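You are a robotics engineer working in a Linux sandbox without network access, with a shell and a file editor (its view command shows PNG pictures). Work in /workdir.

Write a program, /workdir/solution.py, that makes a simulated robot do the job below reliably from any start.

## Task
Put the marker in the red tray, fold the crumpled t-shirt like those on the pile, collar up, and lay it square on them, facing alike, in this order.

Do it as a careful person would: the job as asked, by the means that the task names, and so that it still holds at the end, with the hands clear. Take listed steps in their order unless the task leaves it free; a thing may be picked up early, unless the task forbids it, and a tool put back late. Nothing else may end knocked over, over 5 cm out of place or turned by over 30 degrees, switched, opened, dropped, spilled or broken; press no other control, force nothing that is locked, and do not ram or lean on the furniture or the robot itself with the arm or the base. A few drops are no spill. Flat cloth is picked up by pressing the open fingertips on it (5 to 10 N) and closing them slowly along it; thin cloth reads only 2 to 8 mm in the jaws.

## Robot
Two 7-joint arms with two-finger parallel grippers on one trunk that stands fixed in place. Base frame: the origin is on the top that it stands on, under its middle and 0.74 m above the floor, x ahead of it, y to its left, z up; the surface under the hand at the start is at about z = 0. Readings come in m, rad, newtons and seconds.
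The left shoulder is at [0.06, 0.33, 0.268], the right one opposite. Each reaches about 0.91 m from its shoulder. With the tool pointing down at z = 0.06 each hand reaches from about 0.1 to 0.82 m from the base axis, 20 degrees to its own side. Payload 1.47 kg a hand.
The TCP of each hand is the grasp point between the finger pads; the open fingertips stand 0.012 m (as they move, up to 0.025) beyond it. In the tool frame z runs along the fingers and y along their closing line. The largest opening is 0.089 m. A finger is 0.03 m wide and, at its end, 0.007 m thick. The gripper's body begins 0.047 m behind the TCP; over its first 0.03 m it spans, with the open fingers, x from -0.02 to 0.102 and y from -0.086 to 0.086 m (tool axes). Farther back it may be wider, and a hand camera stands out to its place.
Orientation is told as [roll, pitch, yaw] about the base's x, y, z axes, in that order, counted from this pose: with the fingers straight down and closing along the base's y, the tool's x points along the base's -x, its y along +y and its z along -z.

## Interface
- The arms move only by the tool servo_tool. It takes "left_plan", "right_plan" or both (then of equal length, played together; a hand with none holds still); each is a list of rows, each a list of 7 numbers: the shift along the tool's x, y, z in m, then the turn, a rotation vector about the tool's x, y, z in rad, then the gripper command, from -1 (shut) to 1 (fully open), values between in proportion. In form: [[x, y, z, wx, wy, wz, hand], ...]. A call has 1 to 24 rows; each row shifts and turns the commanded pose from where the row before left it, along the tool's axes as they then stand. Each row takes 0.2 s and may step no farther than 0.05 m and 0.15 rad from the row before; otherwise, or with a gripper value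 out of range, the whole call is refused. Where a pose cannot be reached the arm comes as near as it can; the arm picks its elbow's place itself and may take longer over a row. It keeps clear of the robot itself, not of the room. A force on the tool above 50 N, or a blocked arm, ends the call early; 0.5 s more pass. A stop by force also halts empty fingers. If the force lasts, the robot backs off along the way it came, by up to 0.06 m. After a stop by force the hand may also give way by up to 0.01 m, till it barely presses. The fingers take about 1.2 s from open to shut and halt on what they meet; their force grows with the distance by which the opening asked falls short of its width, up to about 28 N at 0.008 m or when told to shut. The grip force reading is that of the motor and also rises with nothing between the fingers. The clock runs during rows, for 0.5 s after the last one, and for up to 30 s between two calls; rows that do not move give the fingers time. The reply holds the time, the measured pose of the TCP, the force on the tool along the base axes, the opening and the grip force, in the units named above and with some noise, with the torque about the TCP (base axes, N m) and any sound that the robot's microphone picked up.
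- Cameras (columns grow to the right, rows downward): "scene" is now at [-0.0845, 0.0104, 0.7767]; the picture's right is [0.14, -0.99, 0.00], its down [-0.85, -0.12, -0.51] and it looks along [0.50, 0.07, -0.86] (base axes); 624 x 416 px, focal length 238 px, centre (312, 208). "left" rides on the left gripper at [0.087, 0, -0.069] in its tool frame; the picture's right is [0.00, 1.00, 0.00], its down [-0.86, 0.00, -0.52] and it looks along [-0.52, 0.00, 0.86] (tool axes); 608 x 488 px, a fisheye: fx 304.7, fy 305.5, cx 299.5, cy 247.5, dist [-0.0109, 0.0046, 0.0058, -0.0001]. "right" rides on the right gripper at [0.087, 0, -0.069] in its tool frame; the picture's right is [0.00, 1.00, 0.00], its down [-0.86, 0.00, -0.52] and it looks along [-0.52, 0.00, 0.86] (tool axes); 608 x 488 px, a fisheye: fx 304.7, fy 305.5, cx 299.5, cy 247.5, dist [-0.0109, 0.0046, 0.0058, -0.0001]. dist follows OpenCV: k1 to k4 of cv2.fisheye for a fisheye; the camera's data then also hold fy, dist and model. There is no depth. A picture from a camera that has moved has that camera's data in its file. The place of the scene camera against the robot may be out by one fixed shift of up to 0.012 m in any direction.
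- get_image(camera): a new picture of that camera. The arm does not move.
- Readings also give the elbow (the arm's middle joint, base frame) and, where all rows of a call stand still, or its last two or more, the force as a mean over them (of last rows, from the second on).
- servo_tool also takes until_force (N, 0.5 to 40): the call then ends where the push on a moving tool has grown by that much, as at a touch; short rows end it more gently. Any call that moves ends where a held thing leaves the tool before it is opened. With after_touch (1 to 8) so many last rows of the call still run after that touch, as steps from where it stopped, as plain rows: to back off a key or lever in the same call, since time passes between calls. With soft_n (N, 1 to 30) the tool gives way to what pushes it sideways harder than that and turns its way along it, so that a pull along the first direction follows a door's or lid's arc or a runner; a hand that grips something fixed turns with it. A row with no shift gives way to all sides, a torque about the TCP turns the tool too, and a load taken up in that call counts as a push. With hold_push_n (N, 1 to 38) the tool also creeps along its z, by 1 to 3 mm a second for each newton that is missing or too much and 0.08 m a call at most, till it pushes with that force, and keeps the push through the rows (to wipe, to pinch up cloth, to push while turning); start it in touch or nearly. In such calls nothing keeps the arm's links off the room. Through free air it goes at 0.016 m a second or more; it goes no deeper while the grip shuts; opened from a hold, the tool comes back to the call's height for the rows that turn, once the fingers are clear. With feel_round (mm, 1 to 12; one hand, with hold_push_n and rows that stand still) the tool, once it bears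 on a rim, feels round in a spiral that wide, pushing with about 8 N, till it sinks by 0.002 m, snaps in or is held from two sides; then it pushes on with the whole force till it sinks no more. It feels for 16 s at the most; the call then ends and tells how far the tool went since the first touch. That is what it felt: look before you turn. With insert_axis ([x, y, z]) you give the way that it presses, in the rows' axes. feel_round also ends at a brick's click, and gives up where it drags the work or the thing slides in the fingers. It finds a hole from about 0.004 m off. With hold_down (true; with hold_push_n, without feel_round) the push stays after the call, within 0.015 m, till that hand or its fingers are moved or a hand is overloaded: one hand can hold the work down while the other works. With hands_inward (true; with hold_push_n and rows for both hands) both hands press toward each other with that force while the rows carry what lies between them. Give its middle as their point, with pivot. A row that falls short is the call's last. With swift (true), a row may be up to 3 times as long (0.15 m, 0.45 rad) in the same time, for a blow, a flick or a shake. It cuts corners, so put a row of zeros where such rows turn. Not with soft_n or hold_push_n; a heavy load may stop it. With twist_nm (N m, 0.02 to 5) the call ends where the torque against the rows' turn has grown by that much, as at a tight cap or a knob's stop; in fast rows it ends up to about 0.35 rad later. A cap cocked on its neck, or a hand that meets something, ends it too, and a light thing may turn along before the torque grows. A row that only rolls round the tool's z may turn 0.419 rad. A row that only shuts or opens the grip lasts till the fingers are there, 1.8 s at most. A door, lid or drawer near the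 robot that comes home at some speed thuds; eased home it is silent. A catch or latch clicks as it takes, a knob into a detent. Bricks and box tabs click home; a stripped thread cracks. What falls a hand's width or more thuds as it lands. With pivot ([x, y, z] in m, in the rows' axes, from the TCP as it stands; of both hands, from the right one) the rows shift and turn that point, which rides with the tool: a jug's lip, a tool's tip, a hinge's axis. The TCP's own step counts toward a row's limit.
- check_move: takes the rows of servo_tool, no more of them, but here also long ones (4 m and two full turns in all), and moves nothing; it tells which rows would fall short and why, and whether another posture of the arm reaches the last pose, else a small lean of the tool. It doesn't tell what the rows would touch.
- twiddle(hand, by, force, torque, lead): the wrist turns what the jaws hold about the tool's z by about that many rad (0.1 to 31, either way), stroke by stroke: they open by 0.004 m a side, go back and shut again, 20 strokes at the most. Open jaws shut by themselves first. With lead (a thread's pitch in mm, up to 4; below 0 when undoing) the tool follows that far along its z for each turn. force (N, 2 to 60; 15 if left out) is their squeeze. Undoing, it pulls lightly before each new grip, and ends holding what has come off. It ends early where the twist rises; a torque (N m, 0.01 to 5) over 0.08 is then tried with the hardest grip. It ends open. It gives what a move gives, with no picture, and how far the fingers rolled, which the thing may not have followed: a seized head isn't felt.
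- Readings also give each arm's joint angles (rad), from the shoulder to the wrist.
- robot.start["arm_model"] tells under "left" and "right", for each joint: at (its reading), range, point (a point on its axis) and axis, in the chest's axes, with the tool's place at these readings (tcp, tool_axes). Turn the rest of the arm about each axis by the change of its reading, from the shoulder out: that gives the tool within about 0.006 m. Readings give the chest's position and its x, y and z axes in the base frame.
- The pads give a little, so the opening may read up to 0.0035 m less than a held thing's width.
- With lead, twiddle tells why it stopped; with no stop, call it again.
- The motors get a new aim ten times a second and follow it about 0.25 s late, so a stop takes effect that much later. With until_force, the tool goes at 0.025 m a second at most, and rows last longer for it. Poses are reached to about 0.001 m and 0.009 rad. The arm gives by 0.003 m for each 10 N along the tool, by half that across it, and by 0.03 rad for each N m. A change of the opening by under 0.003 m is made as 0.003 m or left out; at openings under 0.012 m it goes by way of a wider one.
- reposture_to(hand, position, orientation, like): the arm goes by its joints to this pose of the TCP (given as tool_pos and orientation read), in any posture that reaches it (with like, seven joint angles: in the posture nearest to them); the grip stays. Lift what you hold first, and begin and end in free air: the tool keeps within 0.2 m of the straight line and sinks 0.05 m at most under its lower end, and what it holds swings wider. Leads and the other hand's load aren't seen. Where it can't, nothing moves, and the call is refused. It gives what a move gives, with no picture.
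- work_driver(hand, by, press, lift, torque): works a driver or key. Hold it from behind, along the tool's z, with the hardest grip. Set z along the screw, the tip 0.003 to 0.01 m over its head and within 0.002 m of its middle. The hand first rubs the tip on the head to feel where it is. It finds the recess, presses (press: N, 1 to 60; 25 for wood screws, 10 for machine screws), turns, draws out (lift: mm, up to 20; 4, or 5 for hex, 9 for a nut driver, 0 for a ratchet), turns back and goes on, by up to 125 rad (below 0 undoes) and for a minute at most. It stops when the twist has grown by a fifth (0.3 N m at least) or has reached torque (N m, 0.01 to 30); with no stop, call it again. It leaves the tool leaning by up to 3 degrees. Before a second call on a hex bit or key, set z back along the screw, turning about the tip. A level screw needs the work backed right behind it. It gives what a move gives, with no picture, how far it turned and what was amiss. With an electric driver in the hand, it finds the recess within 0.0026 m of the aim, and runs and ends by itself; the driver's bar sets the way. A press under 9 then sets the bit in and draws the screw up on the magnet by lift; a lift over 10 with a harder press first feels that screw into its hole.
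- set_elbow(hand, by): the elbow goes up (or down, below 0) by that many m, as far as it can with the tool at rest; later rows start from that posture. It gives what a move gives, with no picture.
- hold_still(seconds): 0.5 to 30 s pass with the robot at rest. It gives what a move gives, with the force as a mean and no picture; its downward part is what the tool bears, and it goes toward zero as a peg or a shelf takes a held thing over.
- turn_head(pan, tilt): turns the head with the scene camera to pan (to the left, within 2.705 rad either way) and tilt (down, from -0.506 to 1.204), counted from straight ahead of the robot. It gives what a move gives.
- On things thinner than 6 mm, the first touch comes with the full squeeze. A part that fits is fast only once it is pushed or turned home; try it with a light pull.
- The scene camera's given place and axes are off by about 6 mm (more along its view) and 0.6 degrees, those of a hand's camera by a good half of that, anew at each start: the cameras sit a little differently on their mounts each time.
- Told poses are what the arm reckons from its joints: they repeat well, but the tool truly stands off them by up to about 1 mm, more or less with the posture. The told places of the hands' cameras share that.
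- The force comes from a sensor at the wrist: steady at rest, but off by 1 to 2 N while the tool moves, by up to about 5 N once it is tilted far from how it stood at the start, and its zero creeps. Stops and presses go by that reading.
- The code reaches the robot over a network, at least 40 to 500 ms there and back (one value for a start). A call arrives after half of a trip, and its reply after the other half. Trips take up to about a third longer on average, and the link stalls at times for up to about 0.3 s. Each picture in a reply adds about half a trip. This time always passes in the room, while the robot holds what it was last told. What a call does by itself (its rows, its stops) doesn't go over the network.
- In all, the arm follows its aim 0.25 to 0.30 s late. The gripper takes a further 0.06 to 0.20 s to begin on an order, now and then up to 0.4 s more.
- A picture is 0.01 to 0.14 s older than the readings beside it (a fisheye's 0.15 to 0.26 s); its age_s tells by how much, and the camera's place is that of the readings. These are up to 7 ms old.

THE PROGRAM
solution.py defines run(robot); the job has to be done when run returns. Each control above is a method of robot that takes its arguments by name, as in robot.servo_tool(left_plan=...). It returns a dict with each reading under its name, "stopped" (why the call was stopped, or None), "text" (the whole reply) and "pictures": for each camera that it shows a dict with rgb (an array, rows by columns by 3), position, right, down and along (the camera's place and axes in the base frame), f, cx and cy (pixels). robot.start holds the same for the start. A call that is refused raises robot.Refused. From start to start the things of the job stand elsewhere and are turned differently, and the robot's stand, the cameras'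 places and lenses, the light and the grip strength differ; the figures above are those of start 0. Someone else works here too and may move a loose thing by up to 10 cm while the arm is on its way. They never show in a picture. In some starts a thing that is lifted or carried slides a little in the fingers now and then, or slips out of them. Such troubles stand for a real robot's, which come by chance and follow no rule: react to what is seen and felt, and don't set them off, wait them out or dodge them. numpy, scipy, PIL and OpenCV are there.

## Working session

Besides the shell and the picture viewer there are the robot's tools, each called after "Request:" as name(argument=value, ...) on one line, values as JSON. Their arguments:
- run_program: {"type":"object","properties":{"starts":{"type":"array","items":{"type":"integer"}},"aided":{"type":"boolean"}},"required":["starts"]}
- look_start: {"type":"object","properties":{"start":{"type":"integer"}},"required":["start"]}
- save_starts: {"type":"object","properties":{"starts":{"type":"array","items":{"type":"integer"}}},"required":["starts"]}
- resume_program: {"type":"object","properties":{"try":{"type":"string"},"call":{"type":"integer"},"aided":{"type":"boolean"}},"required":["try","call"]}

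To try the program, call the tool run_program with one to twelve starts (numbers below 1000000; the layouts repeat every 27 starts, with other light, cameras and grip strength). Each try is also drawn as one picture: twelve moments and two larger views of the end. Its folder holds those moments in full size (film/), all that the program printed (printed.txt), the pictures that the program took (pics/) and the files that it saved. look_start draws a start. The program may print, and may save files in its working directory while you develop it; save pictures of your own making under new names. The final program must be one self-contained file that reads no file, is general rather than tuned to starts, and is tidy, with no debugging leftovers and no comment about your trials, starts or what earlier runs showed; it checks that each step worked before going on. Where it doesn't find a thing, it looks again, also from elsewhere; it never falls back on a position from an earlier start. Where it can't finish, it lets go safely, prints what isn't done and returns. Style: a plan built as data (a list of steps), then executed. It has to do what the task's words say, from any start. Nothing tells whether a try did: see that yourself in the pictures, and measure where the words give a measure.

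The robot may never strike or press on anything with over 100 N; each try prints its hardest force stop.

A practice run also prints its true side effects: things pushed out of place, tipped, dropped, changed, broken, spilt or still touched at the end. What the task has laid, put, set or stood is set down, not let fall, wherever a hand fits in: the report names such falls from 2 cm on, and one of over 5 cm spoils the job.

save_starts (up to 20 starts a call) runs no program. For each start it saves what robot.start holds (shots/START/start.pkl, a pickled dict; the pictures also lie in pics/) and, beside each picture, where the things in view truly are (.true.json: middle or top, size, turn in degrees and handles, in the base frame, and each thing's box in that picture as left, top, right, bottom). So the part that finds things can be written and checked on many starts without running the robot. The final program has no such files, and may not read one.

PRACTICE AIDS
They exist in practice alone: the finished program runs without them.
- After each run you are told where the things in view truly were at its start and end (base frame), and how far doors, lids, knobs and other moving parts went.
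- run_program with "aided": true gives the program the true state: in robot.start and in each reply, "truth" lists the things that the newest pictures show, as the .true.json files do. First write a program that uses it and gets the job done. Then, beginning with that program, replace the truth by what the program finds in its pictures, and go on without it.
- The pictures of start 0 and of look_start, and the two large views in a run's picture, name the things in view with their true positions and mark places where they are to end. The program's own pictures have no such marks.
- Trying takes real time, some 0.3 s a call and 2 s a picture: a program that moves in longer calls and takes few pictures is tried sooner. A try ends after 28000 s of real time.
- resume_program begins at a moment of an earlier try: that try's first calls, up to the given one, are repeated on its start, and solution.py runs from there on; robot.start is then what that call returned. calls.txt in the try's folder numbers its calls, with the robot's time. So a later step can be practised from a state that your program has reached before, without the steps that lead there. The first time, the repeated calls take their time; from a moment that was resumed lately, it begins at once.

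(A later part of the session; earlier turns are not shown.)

```bash
cd /workdir; ls; wc -l src/*.py dev/*.py tools/*; cat dev/s1.py
```

```text
dev
pics
runs
shots
solution.py
src
start0
tools
v
   30 src/a_head.py
  341 src/b_see.py
  164 src/c_move.py
  682 src/d_job.py
   15 dev/e1.py
   11 dev/e2.py
   12 dev/e3.py
   13 dev/e4.py
   61 dev/hook.py
  155 dev/lib.py
    1 dev/marker_only.py
   54 dev/s1.py
    5 dev/v1.py
   37 dev/x1.py
   16 dev/x2.py
   13 dev/x3.py
   13 dev/x4.py
    1 dev/x5.py
   18 tools/build.py
    4 tools/canned.py
    3 tools/lg.sh
    3 tools/m.py
   67 tools/mock.py
   15 tools/mont.py
    6 tools/o.py
   13 tools/reach.py
    7 tools/st.py
   26 tools/t2.py
    6 tools/t3.py
   30 tools/tperc.py
   37 tools/vis.py
 1859 total

SIDES = {"left": 1, "right": -1}
def sides(self, place, z, heading, splay, pitch=0.0):
    frame = Box(place, heading + self.skew); aims = {}
    for hand, side in SIDES.items():
        spot = frame.at(0, side * self.span / 2)
        wish = -side * splay * frame.across - pitch * frame.along
        aims[hand] = At(spot, z, heading + 180, lean=needed_lean(hand, np.array([*spot, z]), wish))
    return aims
Job.sides = sides
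def lift_packet(self):
    hands, packet = self.hands, self.packet
    seen = self.silhouette(0.012)
    station = packet.local(self.hem.middle)[0] + 0.028
    edges = {hand: np.nanmax(seen.border(packet, station + np.array([-0.012, 0, 0.012]), side)) for hand, side in SIDES.items()}
    dbg("edges", station, edges)
    def jaw(hand, inset, z, opening, lean):
        side = SIDES[hand]
        return At(packet.at(station, side * (edges[hand] - inset)), z, packet.heading + 180, opening, -side * lean * packet.across)
    hands.move(*[{hand: jaw(hand, 0.017, z, 0.05, 14) for hand in HANDS} for z in (0.12, 0.035)])
    heights = {hand: hands.touch(hand, -0.006, 4.0) for hand in HANDS}
    hands.move({hand: jaw(hand, 0.027, heights[hand] - 0.001, 0.018, 23) for hand in HANDS}, speed=0.011)
    hands.move({hand: At(grip=0.0) for hand in HANDS})
    for c in ("left", "right"): dbg_picture(self, c)
    left, right = (hands.tip(hand)[:2] for hand in HANDS)
    middle = (left + right) / 2
    self.span = np.linalg.norm(left - right) + 0.004
    self.skew = nearest_turn(heading_of(left - right) - packet.heading - 90, 0)
    self.hold = packet.local(middle)
    hang = packet.length / 2 - self.hold[0]
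    hands.move(self.sides(middle + 0.01 * packet.along, 0.08, packet.heading, 20, 10), speed=0.15)
    for c in ("scene", "left", "right"): dbg_picture(self, c)
    hands.move(self.sides(middle + 0.08 * packet.along, 0.22, packet.heading + 3, 18, 20),
               self.sides(middle + 0.20 * packet.along, hang + 0.08, packet.heading + 15, 15, 20), speed=0.18)
    dbg_picture(self, "scene")
def lay_packet(self):
    hands, pile = self.hands, self.pile
    goal = Box(pile.at(*self.hold), pile.heading)
    hang = self.packet.length / 2 - self.hold[0]
    hands.move(self.sides(goal.at(hang - 0.06, -0.17), hang + 0.08, pile.heading - 30, 15, 10),
               self.sides(goal.at(hang + 0.025, 0), hang + 0.065, pile.heading, 15, 10), speed=0.15)
    dbg_picture(self, "scene")
    hands.move(self.sides(goal.at(hang + 0.025, 0), hang + 0.03, pile.heading, 15, 10),
               self.sides(goal.at(0.5 * hang, 0), PILE_HEIGHT + 0.5 * hang + 0.01, pile.heading, 15, 15), speed=0.10)
    dbg_picture(self, "scene")
    hands.move(self.sides(goal.at(0.02, 0), PILE_HEIGHT + 0.06, pile.heading, 20, 5),
               self.sides(goal.middle, PILE_HEIGHT + 0.015, pile.heading, 23), speed=0.10)
    dbg_picture(self, "scene")
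    hands.move({hand: At(grip=0.05) for hand in HANDS})
    self.span += 0.04
    hands.move(self.sides(goal.middle, PILE_HEIGHT + 0.025, pile.heading, 20), self.sides(goal.middle, PILE_HEIGHT + 0.10, pile.heading, 15),
               self.sides(goal.at(0.04, 0), 0.22, pile.heading, 10), OVERVIEW)
def stop(self): pass
PLAN=[s._replace(action=globals().get(s.action.__name__,s.action),retry_from=None) for s in PLAN][:-2]
```

```bash
cd /workdir; cat src/d_job.py
```

```text
# ---------------------------------------------------------------- the job

PINCH = 0.04
MARKER_GRIP = 0.04
SLEEVE_FROM_TIP = 0.10
CURTAIN_GRIPS = {"left": (0.655, 0.228), "right": (0.105, 0.260)}
FAR_GRIPS = {"left": (0.635, 0.232), "right": (0.145, 0.335)}
HAUL_GRIPS = {"left": (0.640, 0.190), "right": (0.078, 0.205)}
CAMERA_OUTWARD = {"left": 180, "right": 0}
SWEEP = 0.045
STRETCH = 90.0
TABLE_DEPTHS = (0.47, 0.57, 0.62)
CURTAIN_ENDS = {"left": ((0.165, 0.200, 0.222), (0.200, 0.180, 0.173)),
                "right": ((0.125, 0.144, 0.157), (0.225, 0.212, 0.207))}
HEM_PLACES = (0.285, 0.301, 0.317)
NEAREST_COLLAR = -0.165
HEM_ON_PILE = 0.065
RIGHT_FOOT = -0.38
HEM_CORNER = np.array([(-0.09, 0.0), (0.0, 0.0), (0.0, 0.09)])
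FOLD_ALLOWANCE = 0.045
FOLD_FLOORS = {"left": PILE_HEIGHT + 0.012, "right": 0.026}
STRIP_WIDTHS = {"left": 0.256, "right": 0.274}
PACKET_HEIGHT = 0.018
COLLAR_ROOM = 0.02
FOLD_GRIP = 0.012
LAY_CREEP = 0.012
SURVEYS = (
    {"left": At((0.36, 0.57), 0.42, 180, WIDE_OPEN, (6, 0)), "right": At((0.38, -0.04), 0.38, 180, lean=(6, 0))},
    {"left": At((0.42, 0.52), 0.50, 190, WIDE_OPEN, (3, 0)), "right": At((0.45, -0.12), 0.45, 160, lean=(5, 0))},
    {"left": At((0.28, 0.62), 0.50, 170, WIDE_OPEN, (10, 0)), "right": At((0.30, 0.02), 0.50, 200, lean=(15, 0))},
)
MARKER_VIEWS = [SURVEYS[0]["left"], At((0.38, 0.12), 0.42, 180, WIDE_OPEN), SURVEYS[1]["left"], SURVEYS[2]["left"],
                At((0.32, -0.12), 0.40, 170)]
OVERVIEW = {"left": At((0.40, 0.44), 0.42, 180, lean=(2, 0)), "right": At((0.38, -0.03), 0.42, 180, lean=(3, 0))}
PUSH_YAWS = {"left": 135, "right": 180}
RIGHT_ASIDE = At((0.38, -0.56), 0.36, 180, lean=(5, 0))


class Job:
    """What is known of the table, and the steps of the job."""

    def __init__(self, robot):
        self.hands = Hands(robot)
        self.edge = self.tray = self.pile = self.tray_home = self.pile_home = None
        self.shirt = self.folds = self.far_parts = None
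        self.span = self.skew = self.hem = self.packet = self.from_print = self.hold = None

    # ---- looking and handling

    def search(self, name, find, views):
        """Look from one place after another till `find` gives something for the hands' pictures."""
        for view in views:
            if view:
                self.hands.move(view)
            found = find()
            if found is not None:
                return found
        raise Trouble(f"{name} was not found")

    def pinch(self, spots, top):
        """Press the open fingertips on the cloth and close them along it; a hand that misses tries farther in.

        `spots`: hand -> (place, yaw, the heading that leads farther on to the cloth)."""
        hands = self.hands
        for _ in range(3):
            hands.move({hand: At(place, top + 0.05, yaw, PINCH) for hand, (place, yaw, _) in spots.items()},
                       {hand: At(place, top) for hand, (place, _, _) in spots.items()})
            heights = {hand: hands.touch(hand, -0.006, 5.0) for hand in spots}
            hands.move({hand: At(z=heights[hand] - 0.001, grip=PINCH / 2) for hand in spots},
                       {hand: At(grip=0.0) for hand in spots})
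            spots = {hand: (place + 0.014 * unit(inward), yaw, inward)
                     for hand, (place, yaw, inward) in spots.items() if not hands.holds(hand)}
            if not spots:
                return
            dbg("missed", spots)
            hands.move({hand: At(grip=PINCH) for hand in spots})
            hands.move({hand: At(z=top + 0.02) for hand in spots})
        raise Trouble("the fingers do not catch the cloth")

    def push(self, hand, box, goal, gap):
        """Slide a box-shaped thing to `goal` with a hand's open fingers, which come down `gap` behind its side."""
        hands = self.hands
        shift, turn = goal.middle - box.middle, nearest_turn(goal.heading - box.heading, 0, 180)
        inward = nearest_turn(box.heading, heading_of(shift), 90)
        depth = np.abs(box.local(box.middle + unit(inward))) @ (box.length, box.width) / 2
        aside = -depth * math.tan(math.radians(heading_of(shift) - inward - turn / 2))
        yaw = nearest_turn(inward, PUSH_YAWS[hand], 180)

        def fingers(share, back, height=0.0):
            place = Box(box.middle + share * shift, inward + share * turn).at(-depth - FINGER_WIDTH / 2 - back, aside)
            dip = WIDE_OPEN / 2 * math.radians(np.linalg.norm(needed_lean(hand, np.array([*place, 0.0]))))
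            return {hand: At(place, height + dip - 0.005, yaw + share * turn, WIDE_OPEN)}

        hands.move({hand: At(z=max(hands.tip(hand)[2], 0.14))}, fingers(0, gap, 0.14), fingers(0, gap, 0.045))
        if hands.move(fingers(0, gap), speed=0.1, until_force=6.0):
            raise Trouble("the fingers landed on something beside it")
        hands.move(fingers(0, 0), fingers(0.5, 0), fingers(1, 0), speed=0.07)
        hands.move(fingers(1, gap), fingers(1, gap, 0.045), fingers(1, gap, 0.14))

    def off_step(self, spots):
        """The first of some spots at which both fingers stand on the pile, or both beside it."""
        level = [spot for spot in spots if self.pile.covers(spot, 0.04) == self.pile.covers(spot, -0.035)]
        return (level or spots)[0]

    def check_hold(self, *hands):
        for hand in hands:
            if not self.hands.holds(hand):
                raise Trouble(f"the {hand} hand holds no cloth")

    def draw_together(self, by, rise=0.0):
        tips = {hand: self.hands.tip(hand) for hand in HANDS}
        middle = (tips["left"] + tips["right"]) / 2
        return {hand: At(tip[:2] + by / 2 * unit(heading_of(middle - tip)), tip[2] + rise) for hand, tip in tips.items()}

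    def let_go(self, sweeps=None):
        """Slacken the cloth between the hands, so that it cannot hook on the fingertips, open them and rise.
        A hand with a sweep first brushes that way, which unrolls the edge that it held."""
        hands = self.hands
        for _ in range(2):
            dbg("ease", self.tension())
            if self.tension() > 0.4:
                hands.move(self.draw_together(min(self.tension() / STRETCH, 0.025)), speed=0.05)
        hands.move({hand: At(grip=PINCH + 0.01) for hand in HANDS})
        low, high = self.draw_together(0.015, 0.008), self.draw_together(0.015, 0.09)
        for hand, sweep in (sweeps or {}).items():
            low[hand].place = high[hand].place = low[hand].place + sweep
        forward = (max(0.30 - min(aim.place[0] for aim in high.values()), 0.0), 0.0)
        clear = {hand: At(high[hand].place + forward, 0.22) for hand in HANDS}
        hands.move(low, high, clear, OVERVIEW)

    def stand_clear(self):
        """Set down on the table whatever the hands hold, open them and lift them away."""
        hands = self.hands
        holding = [hand for hand in HANDS if hands.holds(hand)]
        if holding:
            back = (max(max(hands.tip(hand)[0] for hand in holding) - self.edge + 0.12, 0.0), 0.0)
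            hands.move({hand: At(hands.tip(hand)[:2] - back, min(hands.tip(hand)[2], 0.10)) for hand in HANDS},
                       speed=0.15)
            hands.move({hand: At(z=0.0) for hand in holding}, speed=0.1, until_force=3.0)
        hands.move({hand: At(grip=max(hands.opening(hand), PINCH)) for hand in HANDS})
        hands.move({hand: At(z=max(hands.tip(hand)[2], 0.12)) for hand in HANDS},
                   {hand: At(hands.tip(hand)[:2], max(hands.tip(hand)[2], 0.25)) for hand in HANDS})

    def silhouette(self, height=0.004):
        return Silhouette([self.hands.picture(hand) for hand in HANDS], self.edge, self.pile, height)

    # ---- getting ready

    def get_ready(self):
        self.hands.reposture("right", RIGHT_ASIDE)
        self.hands.reposture("left", SURVEYS[0]["left"])

    def survey(self):
        def table_and_pile():
            picture = self.hands.picture("left")
            edge = find_table_edge(View(picture))
            pile = edge and find_pile(picture, edge)
            return (edge, pile) if pile else None

        left_views = [{"left": view["left"]} for view in SURVEYS]
        self.edge, self.pile = self.search("the pile", table_and_pile, [None] + left_views[1:])
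        self.tray = self.search("the tray", lambda: find_tray(self.hands.picture("right")),
                                [None, {"right": At((0.45, -0.42), 0.45)}, {"right": At((0.28, -0.4), 0.5)}])

    # ---- the marker

    def pick_marker(self):
        hands = self.hands

        def look():
            return find_marker(hands.picture("left"))

        marker = self.search("the marker", look, [{"left": view} for view in MARKER_VIEWS])
        for _ in range(4):
            yaw = nearest_turn(marker.heading, 150, 180)
            hands.move({"left": At(marker.middle, 0.11, yaw, MARKER_GRIP + 0.03)})
            expected, marker = marker, self.search("the marker", look, [None, {"left": At(z=0.3)}])
            if np.linalg.norm(marker.middle - expected.middle) < 0.025:
                break
        yaw = nearest_turn(marker.heading, yaw, 180)
        on_cloth = cloth_round(hands.picture("left"), marker)
        dbg("marker", marker.middle, marker.heading, on_cloth)
        hands.move({"left": At(marker.middle, 0.08, yaw, MARKER_GRIP)}, {"left": At(z=0.07 if on_cloth else 0.028)})
        height = hands.touch("left", -0.006, 2.0 if on_cloth else 3.0)
        if height > 0.01 and not on_cloth:
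            raise Trouble("the fingers landed on something beside the marker")
        hands.move({"left": At(z=height + (0.007 if on_cloth else 0.002))}, {"left": At(grip=0.0)})
        hands.move({"left": At(z=max(height + 0.05, 0.08))})
        self.check_marker_held()

    def check_marker_held(self):
        if not 0.012 < self.hands.opening("left") < 0.026:
            raise Trouble("the marker is not in the fingers")

    def put_marker(self):
        hands = self.hands
        yaw = nearest_turn(self.tray.heading, 160, 180)
        before = self.tray.middle + (0.0, 0.13)
        over_heap = [{"left": At((self.edge - 0.18, 0.25), 0.085)}] if hands.tip("left")[1] > 0.3 else []
        hands.move(*over_heap, {"left": At(before, 0.085, yaw)})
        self.tray = self.search("the tray", lambda: find_tray(hands.picture("right")) or
                                find_tray(hands.picture("left")), [None, {"left": At(z=0.25)}])
        yaw = nearest_turn(self.tray.heading, yaw, 180)
        self.check_marker_held()
        hands.move({"left": At(self.tray.middle, 0.07, yaw)}, {"left": At(z=0.03)})
        hands.touch("left", -0.006, 2.5)
        hands.move({"left": At(grip=MARKER_GRIP)})

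    def check_marker(self):
        hands = self.hands
        hands.move({"left": At(z=max(hands.tip("left")[2], 0.15))}, {"left": At(self.tray.middle, 0.15, grip=0.06)})
        picture = hands.picture("left")
        self.tray = find_tray(picture) or self.tray
        self.check_in_tray(picture)

    def check_in_tray(self, picture):
        marker = find_marker(picture)
        if marker is None or not self.tray.covers([marker.at(0.05, 0), marker.at(-0.05, 0)]).all():
            raise Trouble("the marker is not in the tray")

    # ---- making room

    def look_at_tray(self):
        """Find the tray again from above, and give the picture."""
        def look():
            picture = self.hands.picture("right")
            tray = find_tray(picture)
            return (tray, picture) if tray else None

        x, y = max(self.tray.middle[0] + 0.03, 0.42), self.tray.middle[1]
        self.tray, picture = self.search("the tray", look, [
            {"right": At((x + dx, y), z, 180, WIDE_OPEN)} for dx, z in ((0.0, 0.30), (0.06, 0.45))])
        dbg("tray", self.tray.middle, self.tray.heading, self.tray.length, self.tray.width)
        return picture

    def collar_place(self):
        """The y of the spread shirt's collar: within the right hand's reach, with just the hem on the pile."""
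        return max(self.pile.y_range()[0] + HEM_ON_PILE - SHIRT_LENGTH, NEAREST_COLLAR)

    def clear_tray(self):
        """Slide the tray aside if it stands where the shirt is to be spread; it goes back afterwards."""
        self.hands.move({"left": OVERVIEW["left"]})
        self.pile = find_pile(self.hands.picture("left"), self.edge) or self.pile
        for _ in range(3):
            self.look_at_tray()
            tray = self.tray
            lacking = min(tray.y_range()[1] + 0.05 - self.collar_place(), tray.middle[1] - RIGHT_FOOT)
            if lacking < 0.015:
                return
            self.tray_home = self.tray_home or tray
            goal = tray.moved((np.clip(0.28 - tray.middle[0], 0, 0.3 * lacking), -lacking))
            self.push("right", tray, goal, 0.012)
            self.tray = goal
        raise Trouble("the tray does not slide aside")

    def return_tray(self):
        for _ in range(3):
            picture = self.look_at_tray()
            tray, home = self.tray, self.tray_home or self.tray
            if np.linalg.norm(home.middle - tray.middle) < 0.025:
                self.tray_home = None
                return self.check_in_tray(picture)
            self.push("right", tray, home, 0.015)
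            self.tray = home
        raise Trouble("the tray is not back in its place")

    # ---- spreading the shirt, with the near side folded in

    def take_heap(self):
        """The right hand takes the sleeve that lies on top, and the left hand the heap's other end."""
        hands = self.hands
        heap, mark = self.search("the shirt", lambda: find_heap(hands.picture("right"), self.edge, self.pile),
                                 (OVERVIEW, *SURVEYS))
        sleeve, downward, outward = sleeve_grip(heap, mark, SLEEVE_FROM_TIP)
        cloth = View(hands.picture("left"), 0.02).cloth(self.edge) & ~self.pile.covers(GRID, 0.015)
        end, heading = corner_grip(cloth & morph(heap, cv2.MORPH_DILATE, 0.02), -unit(outward), 0.03)
        dbg("heap", sleeve, downward, end, heading)
        self.pinch({"right": (sleeve, nearest_turn(downward, 200, 180), downward),
                    "left": (end, nearest_turn(heading, 250, 180), heading + 180)}, 0.045)

    def shake_out(self):
        """Hang the shirt up, so that it unrolls, and trail its lowest corner on to the table."""
        hands = self.hands
        tips = {hand: hands.tip(hand)[:2] for hand in HANDS}
        span, heading = np.linalg.norm(tips["left"] - tips["right"]), heading_of(tips["left"] - tips["right"])
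        yaws = {hand: hands.state[hand][3] - heading for hand in HANDS}

        def held(place, z, heading):
            return {hand: At(place + side * span / 2 * unit(heading), z, yaws[hand] + heading)
                    for hand, side in (("left", 1), ("right", -1))}

        hands.move(held((tips["left"] + tips["right"]) / 2 + (0.04, 0), 0.2, heading),
                   held((self.edge + 0.02, 0.12), 0.56, 80))
        self.check_hold("left", "right")
        dbg_picture(self, "scene")
        hands.move(held((self.edge + 0.03, 0.10), 0.42, 75), held((0.33, 0.11), 0.28, 70),
< truncated lines 299-410 >
...fold line brings it on to the table."""
        hands, shirt = self.hands, self.shirt
        short = {hand: grip - self.room(shirt, station) for hand, (station, grip) in FAR_GRIPS.items()}
        dbg("short", short)
        if short["left"] < 0.03 and short["right"] < 0.085:
            return
        self.pinch({hand: (shirt.at(station, -min(grip, self.room(shirt, station) + 0.008)), shirt.heading + 90,
                           shirt.heading + 90) for hand, (station, grip) in HAUL_GRIPS.items()}, 0.02)
        spots = {hand: hands.tip(hand)[:2] for hand in HANDS}
        hauls = {hand: max(2 * (-shirt.local(spots[hand])[1] - self.folds[hand]) - 0.015, 0.05) for hand in HANDS}
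        hands.move(*[{hand: At(spots[hand] + share * hauls[hand] * shirt.across,
                               FOLD_FLOORS[hand] / 2 + lift * hauls[hand]) for hand in HANDS}
                     for share, lift in ((0.2, 0.3), (0.6, 0.4), (1.0, 0.1))], speed=0.10)
        self.check_hold("left", "right")
        self.let_go()
        seen = self.silhouette(0.006)
        self.far_parts = {hand: Box(shirt.at(0, hauls[hand] + 0.01), shirt.heading) for hand in HANDS}
        self.far_parts["left"] = self.seam_frame(seen) or self.far_parts["left"]
        dbg("hauled", hauls, spots)

    def fold_far_side(self):
        hands, parts = self.hands, self.far_parts
        spots = {}
        for hand, (station, grip) in FAR_GRIPS.items():
            part = parts[hand]
            along_edge = [part.at(at, -min(grip, self.room(part, at))) for at in station - np.arange(0, 0.16, 0.01)]
            spots[hand] = self.off_step(along_edge), part.heading + CAMERA_OUTWARD[hand], part.heading + 90
        self.pinch(spots, 0.045)
        held = {hand: parts[hand].local(hands.tip(hand)[:2]) for hand in HANDS}
        stations, grips = {hand: held[hand][0] for hand in HANDS}, {hand: -held[hand][1] for hand in HANDS}
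        arc = ((0.12, 0.36), (0.4, 0.64), (0.7, 0.48), (1.0, 0.0))
        hands.move(*self.flap_path(-1, stations, grips, self.folds, arc), speed=0.14)
        self.check_hold("left", "right")
        self.let_go({"left": SWEEP * self.shirt.across})

    # ---- in half

    def lift_shoulders(self):
        hands = self.hands
        seen = self.silhouette(0.008)
        stations = np.arange(0.06, 0.62, 0.015)
        near = straight_line(stations, seen.border(self.shirt, stations, 1))
        far = straight_line(stations, seen.border(self.shirt, stations, -1))
        if near is None or far is None:
            raise Trouble("the folded sides are not seen")
        axis = (near - far) / 2
        strip = Box(self.shirt.at(0, axis(0)), self.shirt.heading + math.degrees(math.atan(axis(1) - axis(0))))
        half = (near(0.06) + far(0.06)) / 2 - 0.028
        spots = {}
        for hand, side in (("left", -1), ("right", 1)):
            start = Box(strip.at(0.15, side * half), strip.heading + 90)
            spots[hand] = start.at(0, seen.border(start, [0], 1)[0] - 0.027)
        dbg("strip", strip.middle, strip.heading, (near + far)([0.06, 0.65]), spots)
        self.pinch({hand: (spots[hand], strip.heading + 90, strip.heading) for hand in HANDS}, 0.035)
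        middle = self.note_span(strip.heading)
        aloft = np.array([min(0.38, self.edge - 0.135), max(-0.15, self.tray.y_range()[1] + 0.03)])
        heading = heading_of(strip.at(SHIRT_LENGTH, 0) * (1, 0) + (0.0, 0.25) - aloft)
        hands.move(self.shoulders(middle + (0.015, 0.025), 0.07, strip.heading),
                   self.shoulders((0.4 * middle[0] + 0.6 * aloft[0], aloft[1]), 0.22, (strip.heading + heading) / 2),
                   self.shoulders(aloft, 0.39, heading), speed=0.18)
        self.check_hold("left", "right")

    def note_span(self, heading):
        """Keep in mind how the hands hold the shoulders; gives the place midway between them."""
        left, right = (self.hands.tip(hand)[:2] for hand in HANDS)
        self.span = np.linalg.norm(left - right) + 0.004
        self.skew = nearest_turn(heading_of(right - left) - heading - 90, 0)
        return (left + right) / 2

    def shoulders(self, place, z, heading):
        frame = Box(place, heading + self.skew)
        return {"left": At(frame.at(0, -self.span / 2), z, heading + 90),
                "right": At(frame.at(0, self.span / 2), z, heading + 90)}

    def fold_in_half(self):
        hands = self.hands
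        dbg_picture(self, "scene")
        seen = self.silhouette(0.008)
        held = (hands.tip("left")[:2] + hands.tip("right")[:2]) / 2
        lying = blobs(morph(seen.cloth & (GRID[..., 1] > held[1] + 0.16), cv2.MORPH_OPEN, 0.02), 0.02)
        if not lying:
            raise Trouble("the lower half is not seen")
        rough = Box.between(held, GRID[lying[0]].mean(axis=0))
        guess = Box(rough.at(np.percentile(rough.local(GRID[lying[0]])[:, 0], 97), 0), rough.heading)
        hem, match = seen.fit(along_polyline(np.array([(-0.22, 0.135), (0, 0.13), (0, -0.13), (-0.22, -0.135)])),
                              guess, 0.05, 20)
        dbg("hem", hem.middle, hem.heading, match)
        if match < 0.6 or abs(hem.heading - 95) > 25:
            raise Trouble("the hem does not lie flat")
        hands.move(*[self.shoulders(hem.at(back, 0), z, hem.heading)
                     for back, z in ((-0.30, 0.30), (-0.12, 0.19), (-0.028, 0.09), (-0.008, 0.035))], speed=0.16)
        self.check_hold("left", "right")
        dbg_picture(self, "scene")
        self.let_go({hand: SWEEP * hem.along for hand in HANDS})
        self.hem = hem

    # ---- onto the pile

    def measure_packet(self):
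        pictures = [self.hands.picture(hand) for hand in HANDS]
        seen = Silhouette(pictures, self.edge, self.pile, 0.012)
        rough = Box(self.hem.at(-0.13, 0), self.hem.heading - 180)
        stations = np.arange(-0.10, 0.15, 0.01)
        left, right = (straight_line(stations, seen.border(rough, stations, side)) for side in (1, -1))
        if left is None or right is None:
            raise Trouble("the folded shirt's sides are not seen")
        axis = (left - right) / 2
        frame = Box.between(rough.at(0, axis(0)), rough.at(1, axis(1)))
        stations = np.arange(-0.11, 0.111, 0.01)
        fold, collar = (seen.border(Box(frame.middle, frame.heading - 90), stations, side) for side in (1, -1))
        dbg("ends", np.round(collar, 3), np.round(fold, 3), frame.local(self.hem.middle))
        collar = np.nanpercentile(collar, 90)
        fold = np.nanmedian(fold) if np.isfinite(fold).any() else self.pile.length - collar
        self.packet = Box(frame.at((fold - collar) / 2, 0), frame.heading, fold + collar, left(0) + right(0))
        dbg("packet", self.packet.middle, self.packet.heading, self.packet.length, self.packet.width)
        marks = [mark for mark in find_prints(View(pictures[1], PACKET_HEIGHT)) if self.packet.covers(mark.middle)]
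        if not marks:
            raise Trouble("the print does not show on top of the folded shirt")
        self.from_print = Box(marks[0].local(self.packet.middle), self.packet.heading - marks[0].heading)
        dbg("print", marks[0].middle, marks[0].heading, marks[0].width, self.from_print.middle)

    def lift_packet(self):
        """Take the folded shirt by its fold, so that both halves hang from the hands and it can be turned."""
        hands, packet = self.hands, self.packet
        heading = packet.heading + 180
        self.pinch({hand: (packet.at(packet.length / 2 - FOLD_GRIP, out), heading + 90, heading)
                    for hand, out in (("left", 0.10), ("right", -0.108))}, 0.04)
        dbg_picture(self, "scene")
        middle = self.note_span(heading)
        self.hold = packet.local(middle)
        hands.move(*[self.shoulders(middle - back * packet.along, z, heading + turn)
                     for back, z, turn in ((0.02, 0.10, 0), (0.09, 0.25, 5), (0.19, 0.41, 20))], speed=0.18)
        dbg_picture(self, "scene")
        self.check_hold("left", "right")

    def lay_packet(self):
        """Trail the loose ends over the pile's collar end, and lay the shirt down from there."""
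        hands, pile = self.hands, self.pile
        heading = pile.heading + 180
        goal = Box(pile.at(*self.hold - (LAY_CREEP, 0)), pile.heading)
        hang = self.packet.length / 2 + self.hold[0]
        hands.move(self.shoulders(goal.at(-hang + 0.08, -0.15), hang + 0.07, heading - 30),
                   self.shoulders(goal.at(-hang - 0.025, 0), hang + 0.06, heading), speed=0.15)
        dbg_picture(self, "scene")
        hands.move(self.shoulders(goal.at(-hang - 0.038, 0), hang + 0.015, heading),
                   self.shoulders(goal.at(-0.5 * hang, 0), PILE_HEIGHT + 0.5 * hang - 0.015, heading), speed=0.10)
        dbg_picture(self, "scene")
        hands.move(self.shoulders(goal.at(-0.04, 0), PILE_HEIGHT + 0.045, heading),
                   self.shoulders(goal.middle, PILE_HEIGHT + 0.025, heading), speed=0.10)
        self.check_hold("left", "right")
        dbg_picture(self, "scene")
        self.let_go({hand: SWEEP * pile.along for hand in HANDS})

    def look_at_pile(self, height=PILE_HEIGHT):
        """Find the pile again from above, and give the picture."""
        hands = self.hands

        def look():
            picture = hands.picture("left")
            pile = find_pile(picture, self.edge + 0.15, height, self.packet if height == PILE_HEIGHT else None)
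            return (pile, picture) if pile else None

        x, y = max(self.pile.middle[0], 0.30), min(self.pile.middle[1], 0.62)
        self.pile, picture = self.search("the pile", look, [
            {"left": At((x + dx, y + dy), z, 180, WIDE_OPEN, (4, 0))}
            for dx, dy, z in ((0.02, 0.0, 0.42), (-0.02, -0.04, 0.48), (0.06, 0.02, 0.48))])
        dbg("pile", self.pile.middle, self.pile.heading, self.pile.length, self.pile.width)
        return picture

    def slide_pile(self, goal, height):
        """The left hand slides the pile to `goal`. A slanting way gets a leg straight ahead or back,
        which is made at its left end, clear of the arm's foot."""
        for _ in range(4):
            pile = self.pile
            x, y = goal.middle - pile.middle
            if math.hypot(x, y) < 0.025:
                return
            slant = math.copysign(0.5 * abs(y), x)
            if abs(x) > abs(slant) + 0.02 and abs(y) > 0.5 * abs(x):
                x, y = (x - slant, 0.0) if y < 0 else (slant, y)
            padded = Box(pile.at(-COLLAR_ROOM / 2, 0), pile.heading, pile.length + COLLAR_ROOM, pile.width)
            self.push("left", padded, Box(padded.middle + (x, y), goal.heading), 0.02)
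            self.pile = pile.moved((x, y))
            self.look_at_pile(height)
        raise Trouble("the pile does not slide as it should")

    def fetch_pile(self):
        """Draw the pile up beside the folded shirt, where both hands reach over it; it goes back afterwards."""
        self.look_at_pile()
        self.pile_home = self.pile_home or self.pile
        beside = max(self.packet.y_range()[1] + self.pile.width / 2 + 0.012, 0.36)
        self.slide_pile(Box((np.interp(self.edge, (0.47, 0.62), (0.385, 0.40)), beside), 0.0), PILE_HEIGHT)

    def check_stack(self):
        """The print tells how the shirt lies on the pile, and the outline whether anything sticks out."""
        bare = self.pile
        picture = self.look_at_pile(PILE_HEIGHT + PACKET_HEIGHT)
        stack, self.pile = self.pile, bare
        marks = [mark for mark in find_prints(View(picture, PILE_HEIGHT + PACKET_HEIGHT + 0.008))
                 if bare.covers(mark.middle)]
        if not marks:
            raise Trouble("the print does not show on top of the pile")
        laid = Box(marks[0].at(*self.from_print.middle), marks[0].heading + self.from_print.heading)
        dbg("laid", bare.local(laid.middle), laid.heading - bare.heading, "stack", bare.local(stack.middle), stack.length - bare.length, stack.width - bare.width)

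    def return_pile(self):
        if self.pile_home is not None:
            self.slide_pile(self.pile_home, PILE_HEIGHT + PACKET_HEIGHT)
            self.pile_home = None


# ---------------------------------------------------------------- the plan

Step = namedtuple("Step", "aim action retry_from")
PLAN = [
    Step("bring the arms into posture", Job.get_ready, Job.get_ready),
    Step("find the pile and the tray", Job.survey, Job.get_ready),
    Step("pick up the marker", Job.pick_marker, Job.pick_marker),
    Step("put the marker in the tray", Job.put_marker, Job.check_marker),
    Step("see that the marker is in the tray", Job.check_marker, Job.pick_marker),
    Step("slide the tray aside", Job.clear_tray, Job.clear_tray),
    Step("take hold of the crumpled shirt", Job.take_heap, Job.take_heap),
    Step("shake the shirt out", Job.shake_out, None),
    Step("take hold of its hem", Job.take_hem, None),
    Step("spread it face down", Job.spread, None),
    Step("fold in the near side", Job.fold_near_side, None),
    Step("look at the far side", Job.look_at_far_side, None),
    Step("bring the far side on to the table", Job.haul_in, None),
    Step("fold in the far side", Job.fold_far_side, None),
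    Step("lift the shoulders", Job.lift_shoulders, None),
    Step("fold the shirt in half", Job.fold_in_half, None),
    Step("measure the folded shirt", Job.measure_packet, None),
    Step("draw the pile within reach", Job.fetch_pile, Job.fetch_pile),
    Step("lift the folded shirt", Job.lift_packet, None),
    Step("lay it on the pile", Job.lay_packet, None),
    Step("see that it lies square", Job.check_stack, None),
    Step("slide the tray back to its place", Job.return_tray, Job.return_tray),
    Step("slide the pile back to its place", Job.return_pile, Job.return_pile),
]
RETRIES = 6


def attempt(action, job):
    """Carry out one action; gives what went wrong, if anything."""
    try:
        action(job)
    except (Trouble, job.hands.robot.Refused) as trouble:
        return str(trouble)
    return None


def run(robot):
    job = Job(robot)
    actions = [step.action for step in PLAN]
    index, retries = 0, RETRIES
    dbg_start = dbg_restore(job, index); index = dbg_start
    while index < len(PLAN):
        step = PLAN[index]
        dbg_state(job, step.action.__name__)
        trouble = attempt(step.action, job)
        if trouble is None:
            index += 1
            continue
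        print(f"Could not {step.aim}: {trouble}.")
        attempt(Job.stand_clear, job)
        if step.retry_from is None or not retries:
            attempt(Job.return_pile, job)
            if job.tray_home is not None:
                attempt(Job.return_tray, job)
            print("Not done: " + "; ".join(step.aim for step in PLAN[index:]) + ".")
            return
        index, retries = actions.index(step.retry_from), retries - 1
    print("Done: the marker is in the tray, and the shirt lies folded on the pile.")
```

```bash
cd /workdir; cat src/a_head.py src/c_move.py
```

```text
"""Put the marker in the tray, fold the t-shirt and lay it on the pile.

Everything is in the robot's base frame; lengths are in metres, headings in degrees.
"""
import math
from collections import namedtuple

import cv2
import numpy as np
from scipy import ndimage, optimize
from scipy.spatial.transform import Rotation


class Trouble(Exception):
    """A step did not do what it should."""


def unit(heading):
    return np.array([math.cos(math.radians(heading)), math.sin(math.radians(heading))])


def heading_of(v):
    return math.degrees(math.atan2(v[1], v[0]))


def nearest_turn(angle, to, period=360.0):
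    """The angle, give or take whole periods, that is nearest to `to`."""
    return to + (angle - to + period / 2) % period - period / 2




# ---------------------------------------------------------------- moving

HANDS = ("left", "right")
SHOULDERS = {"left": np.array([0.06, 0.33, 0.268]), "right": np.array([0.06, -0.33, 0.268])}
FINGERS_DOWN = np.diag([-1.0, 1.0, -1.0])
UPPER_ARM, FOREARM, ELBOW_BACK = 0.298, 0.351, 0.24
FINGERTIP, FINGER_WIDTH = 0.025, 0.03
WIDE_OPEN = 0.089
ROW_TIME, ROW_TURN, MOST_ROWS = 0.2, 0.135, 24
ELBOW_UP = [0.0, -0.4, 0.0, 1.9, 0.0, 1.5, 0.0]


class At:
    """An aim for one hand's fingertips. What is left out stays as it is.

    The fingers close across `yaw`, and the camera sits opposite to it. `lean` is the (x, y) angle by
    which they point away from straight down; left out, it is the least that the arm needs."""

    def __init__(self, place=None, z=None, yaw=None, grip=None, lean=None):
        self.place, self.z, self.yaw, self.grip, self.lean = place, z, yaw, grip, lean


def needed_lean(hand, tip, wish=(0.0, 0.0)):
    """The lean nearest to `wish` that keeps the wrist within reach and the elbow off the wall behind the robot."""
    offset = tip - SHOULDERS[hand]
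    distance = np.hypot(*offset[:2])
    outward = offset[:2] / distance
    sideways = wish - (wish @ outward) * outward
    for lean in sorted(range(-70, 81), key=lambda lean: abs(lean - wish @ outward)):
        sin, cos = math.sin(math.radians(lean)), math.cos(math.radians(lean))
        out, up = distance - 0.272 * sin - 0.076 * cos, offset[2] + 0.272 * cos - 0.076 * sin
        wrist = math.hypot(out, up)
        if 0.17 <= wrist <= 0.615:
            spread = math.acos((UPPER_ARM ** 2 + wrist ** 2 - FOREARM ** 2) / (2 * UPPER_ARM * wrist))
            if math.atan2(out, up) - spread > -ELBOW_BACK:
                return sideways + lean * outward
    return sideways + 65 * outward


def tool_pose(state):
    """TCP and axes for a hand's state: fingertip x, y, z, yaw, lean x, lean y, opening."""
    axes = (Rotation.from_rotvec(np.radians([state[5], -state[4], 0.0]))
            * Rotation.from_euler("z", state[3], degrees=True)).as_matrix() @ FINGERS_DOWN
    return state[:3] - FINGERTIP * axes[:, 2], axes


class Hands:
    """Both arms, moved through aims in the base frame."""

    def __init__(self, robot):
        self.robot, self.reading = robot, robot.start
        self.state = {}
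        for hand in HANDS:
            opening = self.opening(hand)
            self.state[hand] = self.measured(hand, 180.0, opening if opening > 0.025 else 0.0)

    def opening(self, hand):
        return self.reading[hand + "_gripper_width"]

    def holds(self, hand):
        return self.state[hand][6] == 0 and self.opening(hand) > 0.0012

    def tip(self, hand):
        return self.state[hand][:3].copy()

    def measured(self, hand, yaw_near, opening):
        turn = Rotation.from_euler("xyz", self.reading[hand + "_orientation"])
        fingers = turn.apply([0.0, 0.0, -1.0])
        lean = math.degrees(math.acos(np.clip(-fingers[2], -1, 1))) * unit(heading_of(fingers))
        upright = Rotation.from_rotvec(np.radians([-lean[1], lean[0], 0.0])) * turn
        yaw = nearest_turn(heading_of(upright.apply([1.0, 0.0, 0.0])), yaw_near)
        return np.array([*(self.reading[hand + "_tool_pos"] + FINGERTIP * fingers), yaw, *lean, opening])

    def note(self, reply):
        """Take in a reply. A hand that was stopped or fell short goes on from where it is."""
        self.reading = {**self.reading, **reply}
        for hand, state in self.state.items():
            now = self.measured(hand, state[3], state[6])
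            astray = np.linalg.norm(now[:3] - state[:3]) > 0.015 or np.abs(now - state)[3:6].max() > 6
            if reply["stopped"] or astray:
                self.state[hand] = now
        return reply["stopped"]

    @staticmethod
    def aimed(hand, state, aim):
        state = state.copy()
        for index, value in ((slice(0, 2), aim.place), (2, aim.z), (3, aim.yaw), (6, aim.grip)):
            if value is not None:
                state[index] = value
        if aim.lean is not None:
            state[4:6] = aim.lean
        elif aim.place is not None:
            state[4:6] = needed_lean(hand, state[:3])
        return state

    @staticmethod
    def steps(start, end, speed):
        """The states, a row apart, that lead from one state of the hands to another."""
        count = 1
        for hand in end:
            change = end[hand] - start[hand]
            turn = math.radians(math.hypot(change[3], np.linalg.norm(change[4:6])))
            count = max(count, np.linalg.norm(change[:3]) / (speed * ROW_TIME), turn / ROW_TURN)
        count = math.ceil(count - 1e-6)
        return [{hand: start[hand] + (end[hand] - start[hand]) * i / count for hand in end}
                for i in range(1, count + 1)]

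    def rows(self, hand, states):
        position, axes = tool_pose(self.state[hand])
        rows = []
        for state in states:
            next_position, next_axes = tool_pose(state[hand])
            turn = Rotation.from_matrix(axes.T @ next_axes).as_rotvec()
            grip = np.clip(2 * state[hand][6] / WIDE_OPEN - 1, -1, 1)
            rows.append([float(v) for v in (*axes.T @ (next_position - position), *turn, grip)])
            position, axes = next_position, next_axes
        return rows

    def move(self, *waypoints, speed=0.22, until_force=None):
        """Pass through waypoints, each a dict of hand -> At. With `until_force`, tells whether it touched."""
        hands = [hand for hand in HANDS if any(hand in waypoint for waypoint in waypoints)]
        path = [{hand: self.state[hand] for hand in hands}]
        for waypoint in waypoints:
            goal = {hand: self.aimed(hand, path[-1][hand], waypoint.get(hand, At())) for hand in hands}
            path += self.steps(path[-1], goal, speed)
        path = path[1:]
        guard = {"until_force": until_force} if until_force else {}
        for _ in range(12):
            path = self.steps(self.state, path[0], speed) + path[1:]
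            count = math.ceil(len(path) / math.ceil(len(path) / MOST_ROWS))
            part, path = path[:count], path[count:]
            plans = {hand + "_plan": self.rows(hand, part) for hand in hands}
            self.state.update(part[-1])
            stopped = self.note(self.robot.servo_tool(**plans, **guard))
            if stopped and not until_force:
                raise Trouble(f"a move was stopped: {stopped}")
            if stopped or not path:
                return bool(stopped)
        raise Trouble("an arm cannot follow its path")

    def reposture(self, hand, aim):
        """Go by the joints to a posture from which the wrist can turn far either way."""
        state = self.aimed(hand, self.state[hand], aim)
        position, axes = tool_pose(state)
        angles = Rotation.from_matrix(axes @ FINGERS_DOWN).as_euler("xyz")
        reply = self.robot.reposture_to(hand=hand, position=position.tolist(), orientation=angles.tolist(),
                                        like=ELBOW_UP)
        self.state[hand] = state
        self.note(reply)

    def raise_elbow(self, hand):
        self.note(self.robot.set_elbow(hand=hand, by=0.05))

    def touch(self, hand, lowest, force):
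        """Lower a hand till it presses with `force`, and give the height of its fingertips there."""
        if not self.move({hand: At(z=lowest)}, speed=0.1, until_force=force):
            raise Trouble(f"the {hand} hand felt nothing beneath it")
        return self.tip(hand)[2]

    def picture(self, camera):
        """A picture taken after the camera has come to rest."""
        return self.robot.get_image(camera=camera)["pictures"][camera]
```

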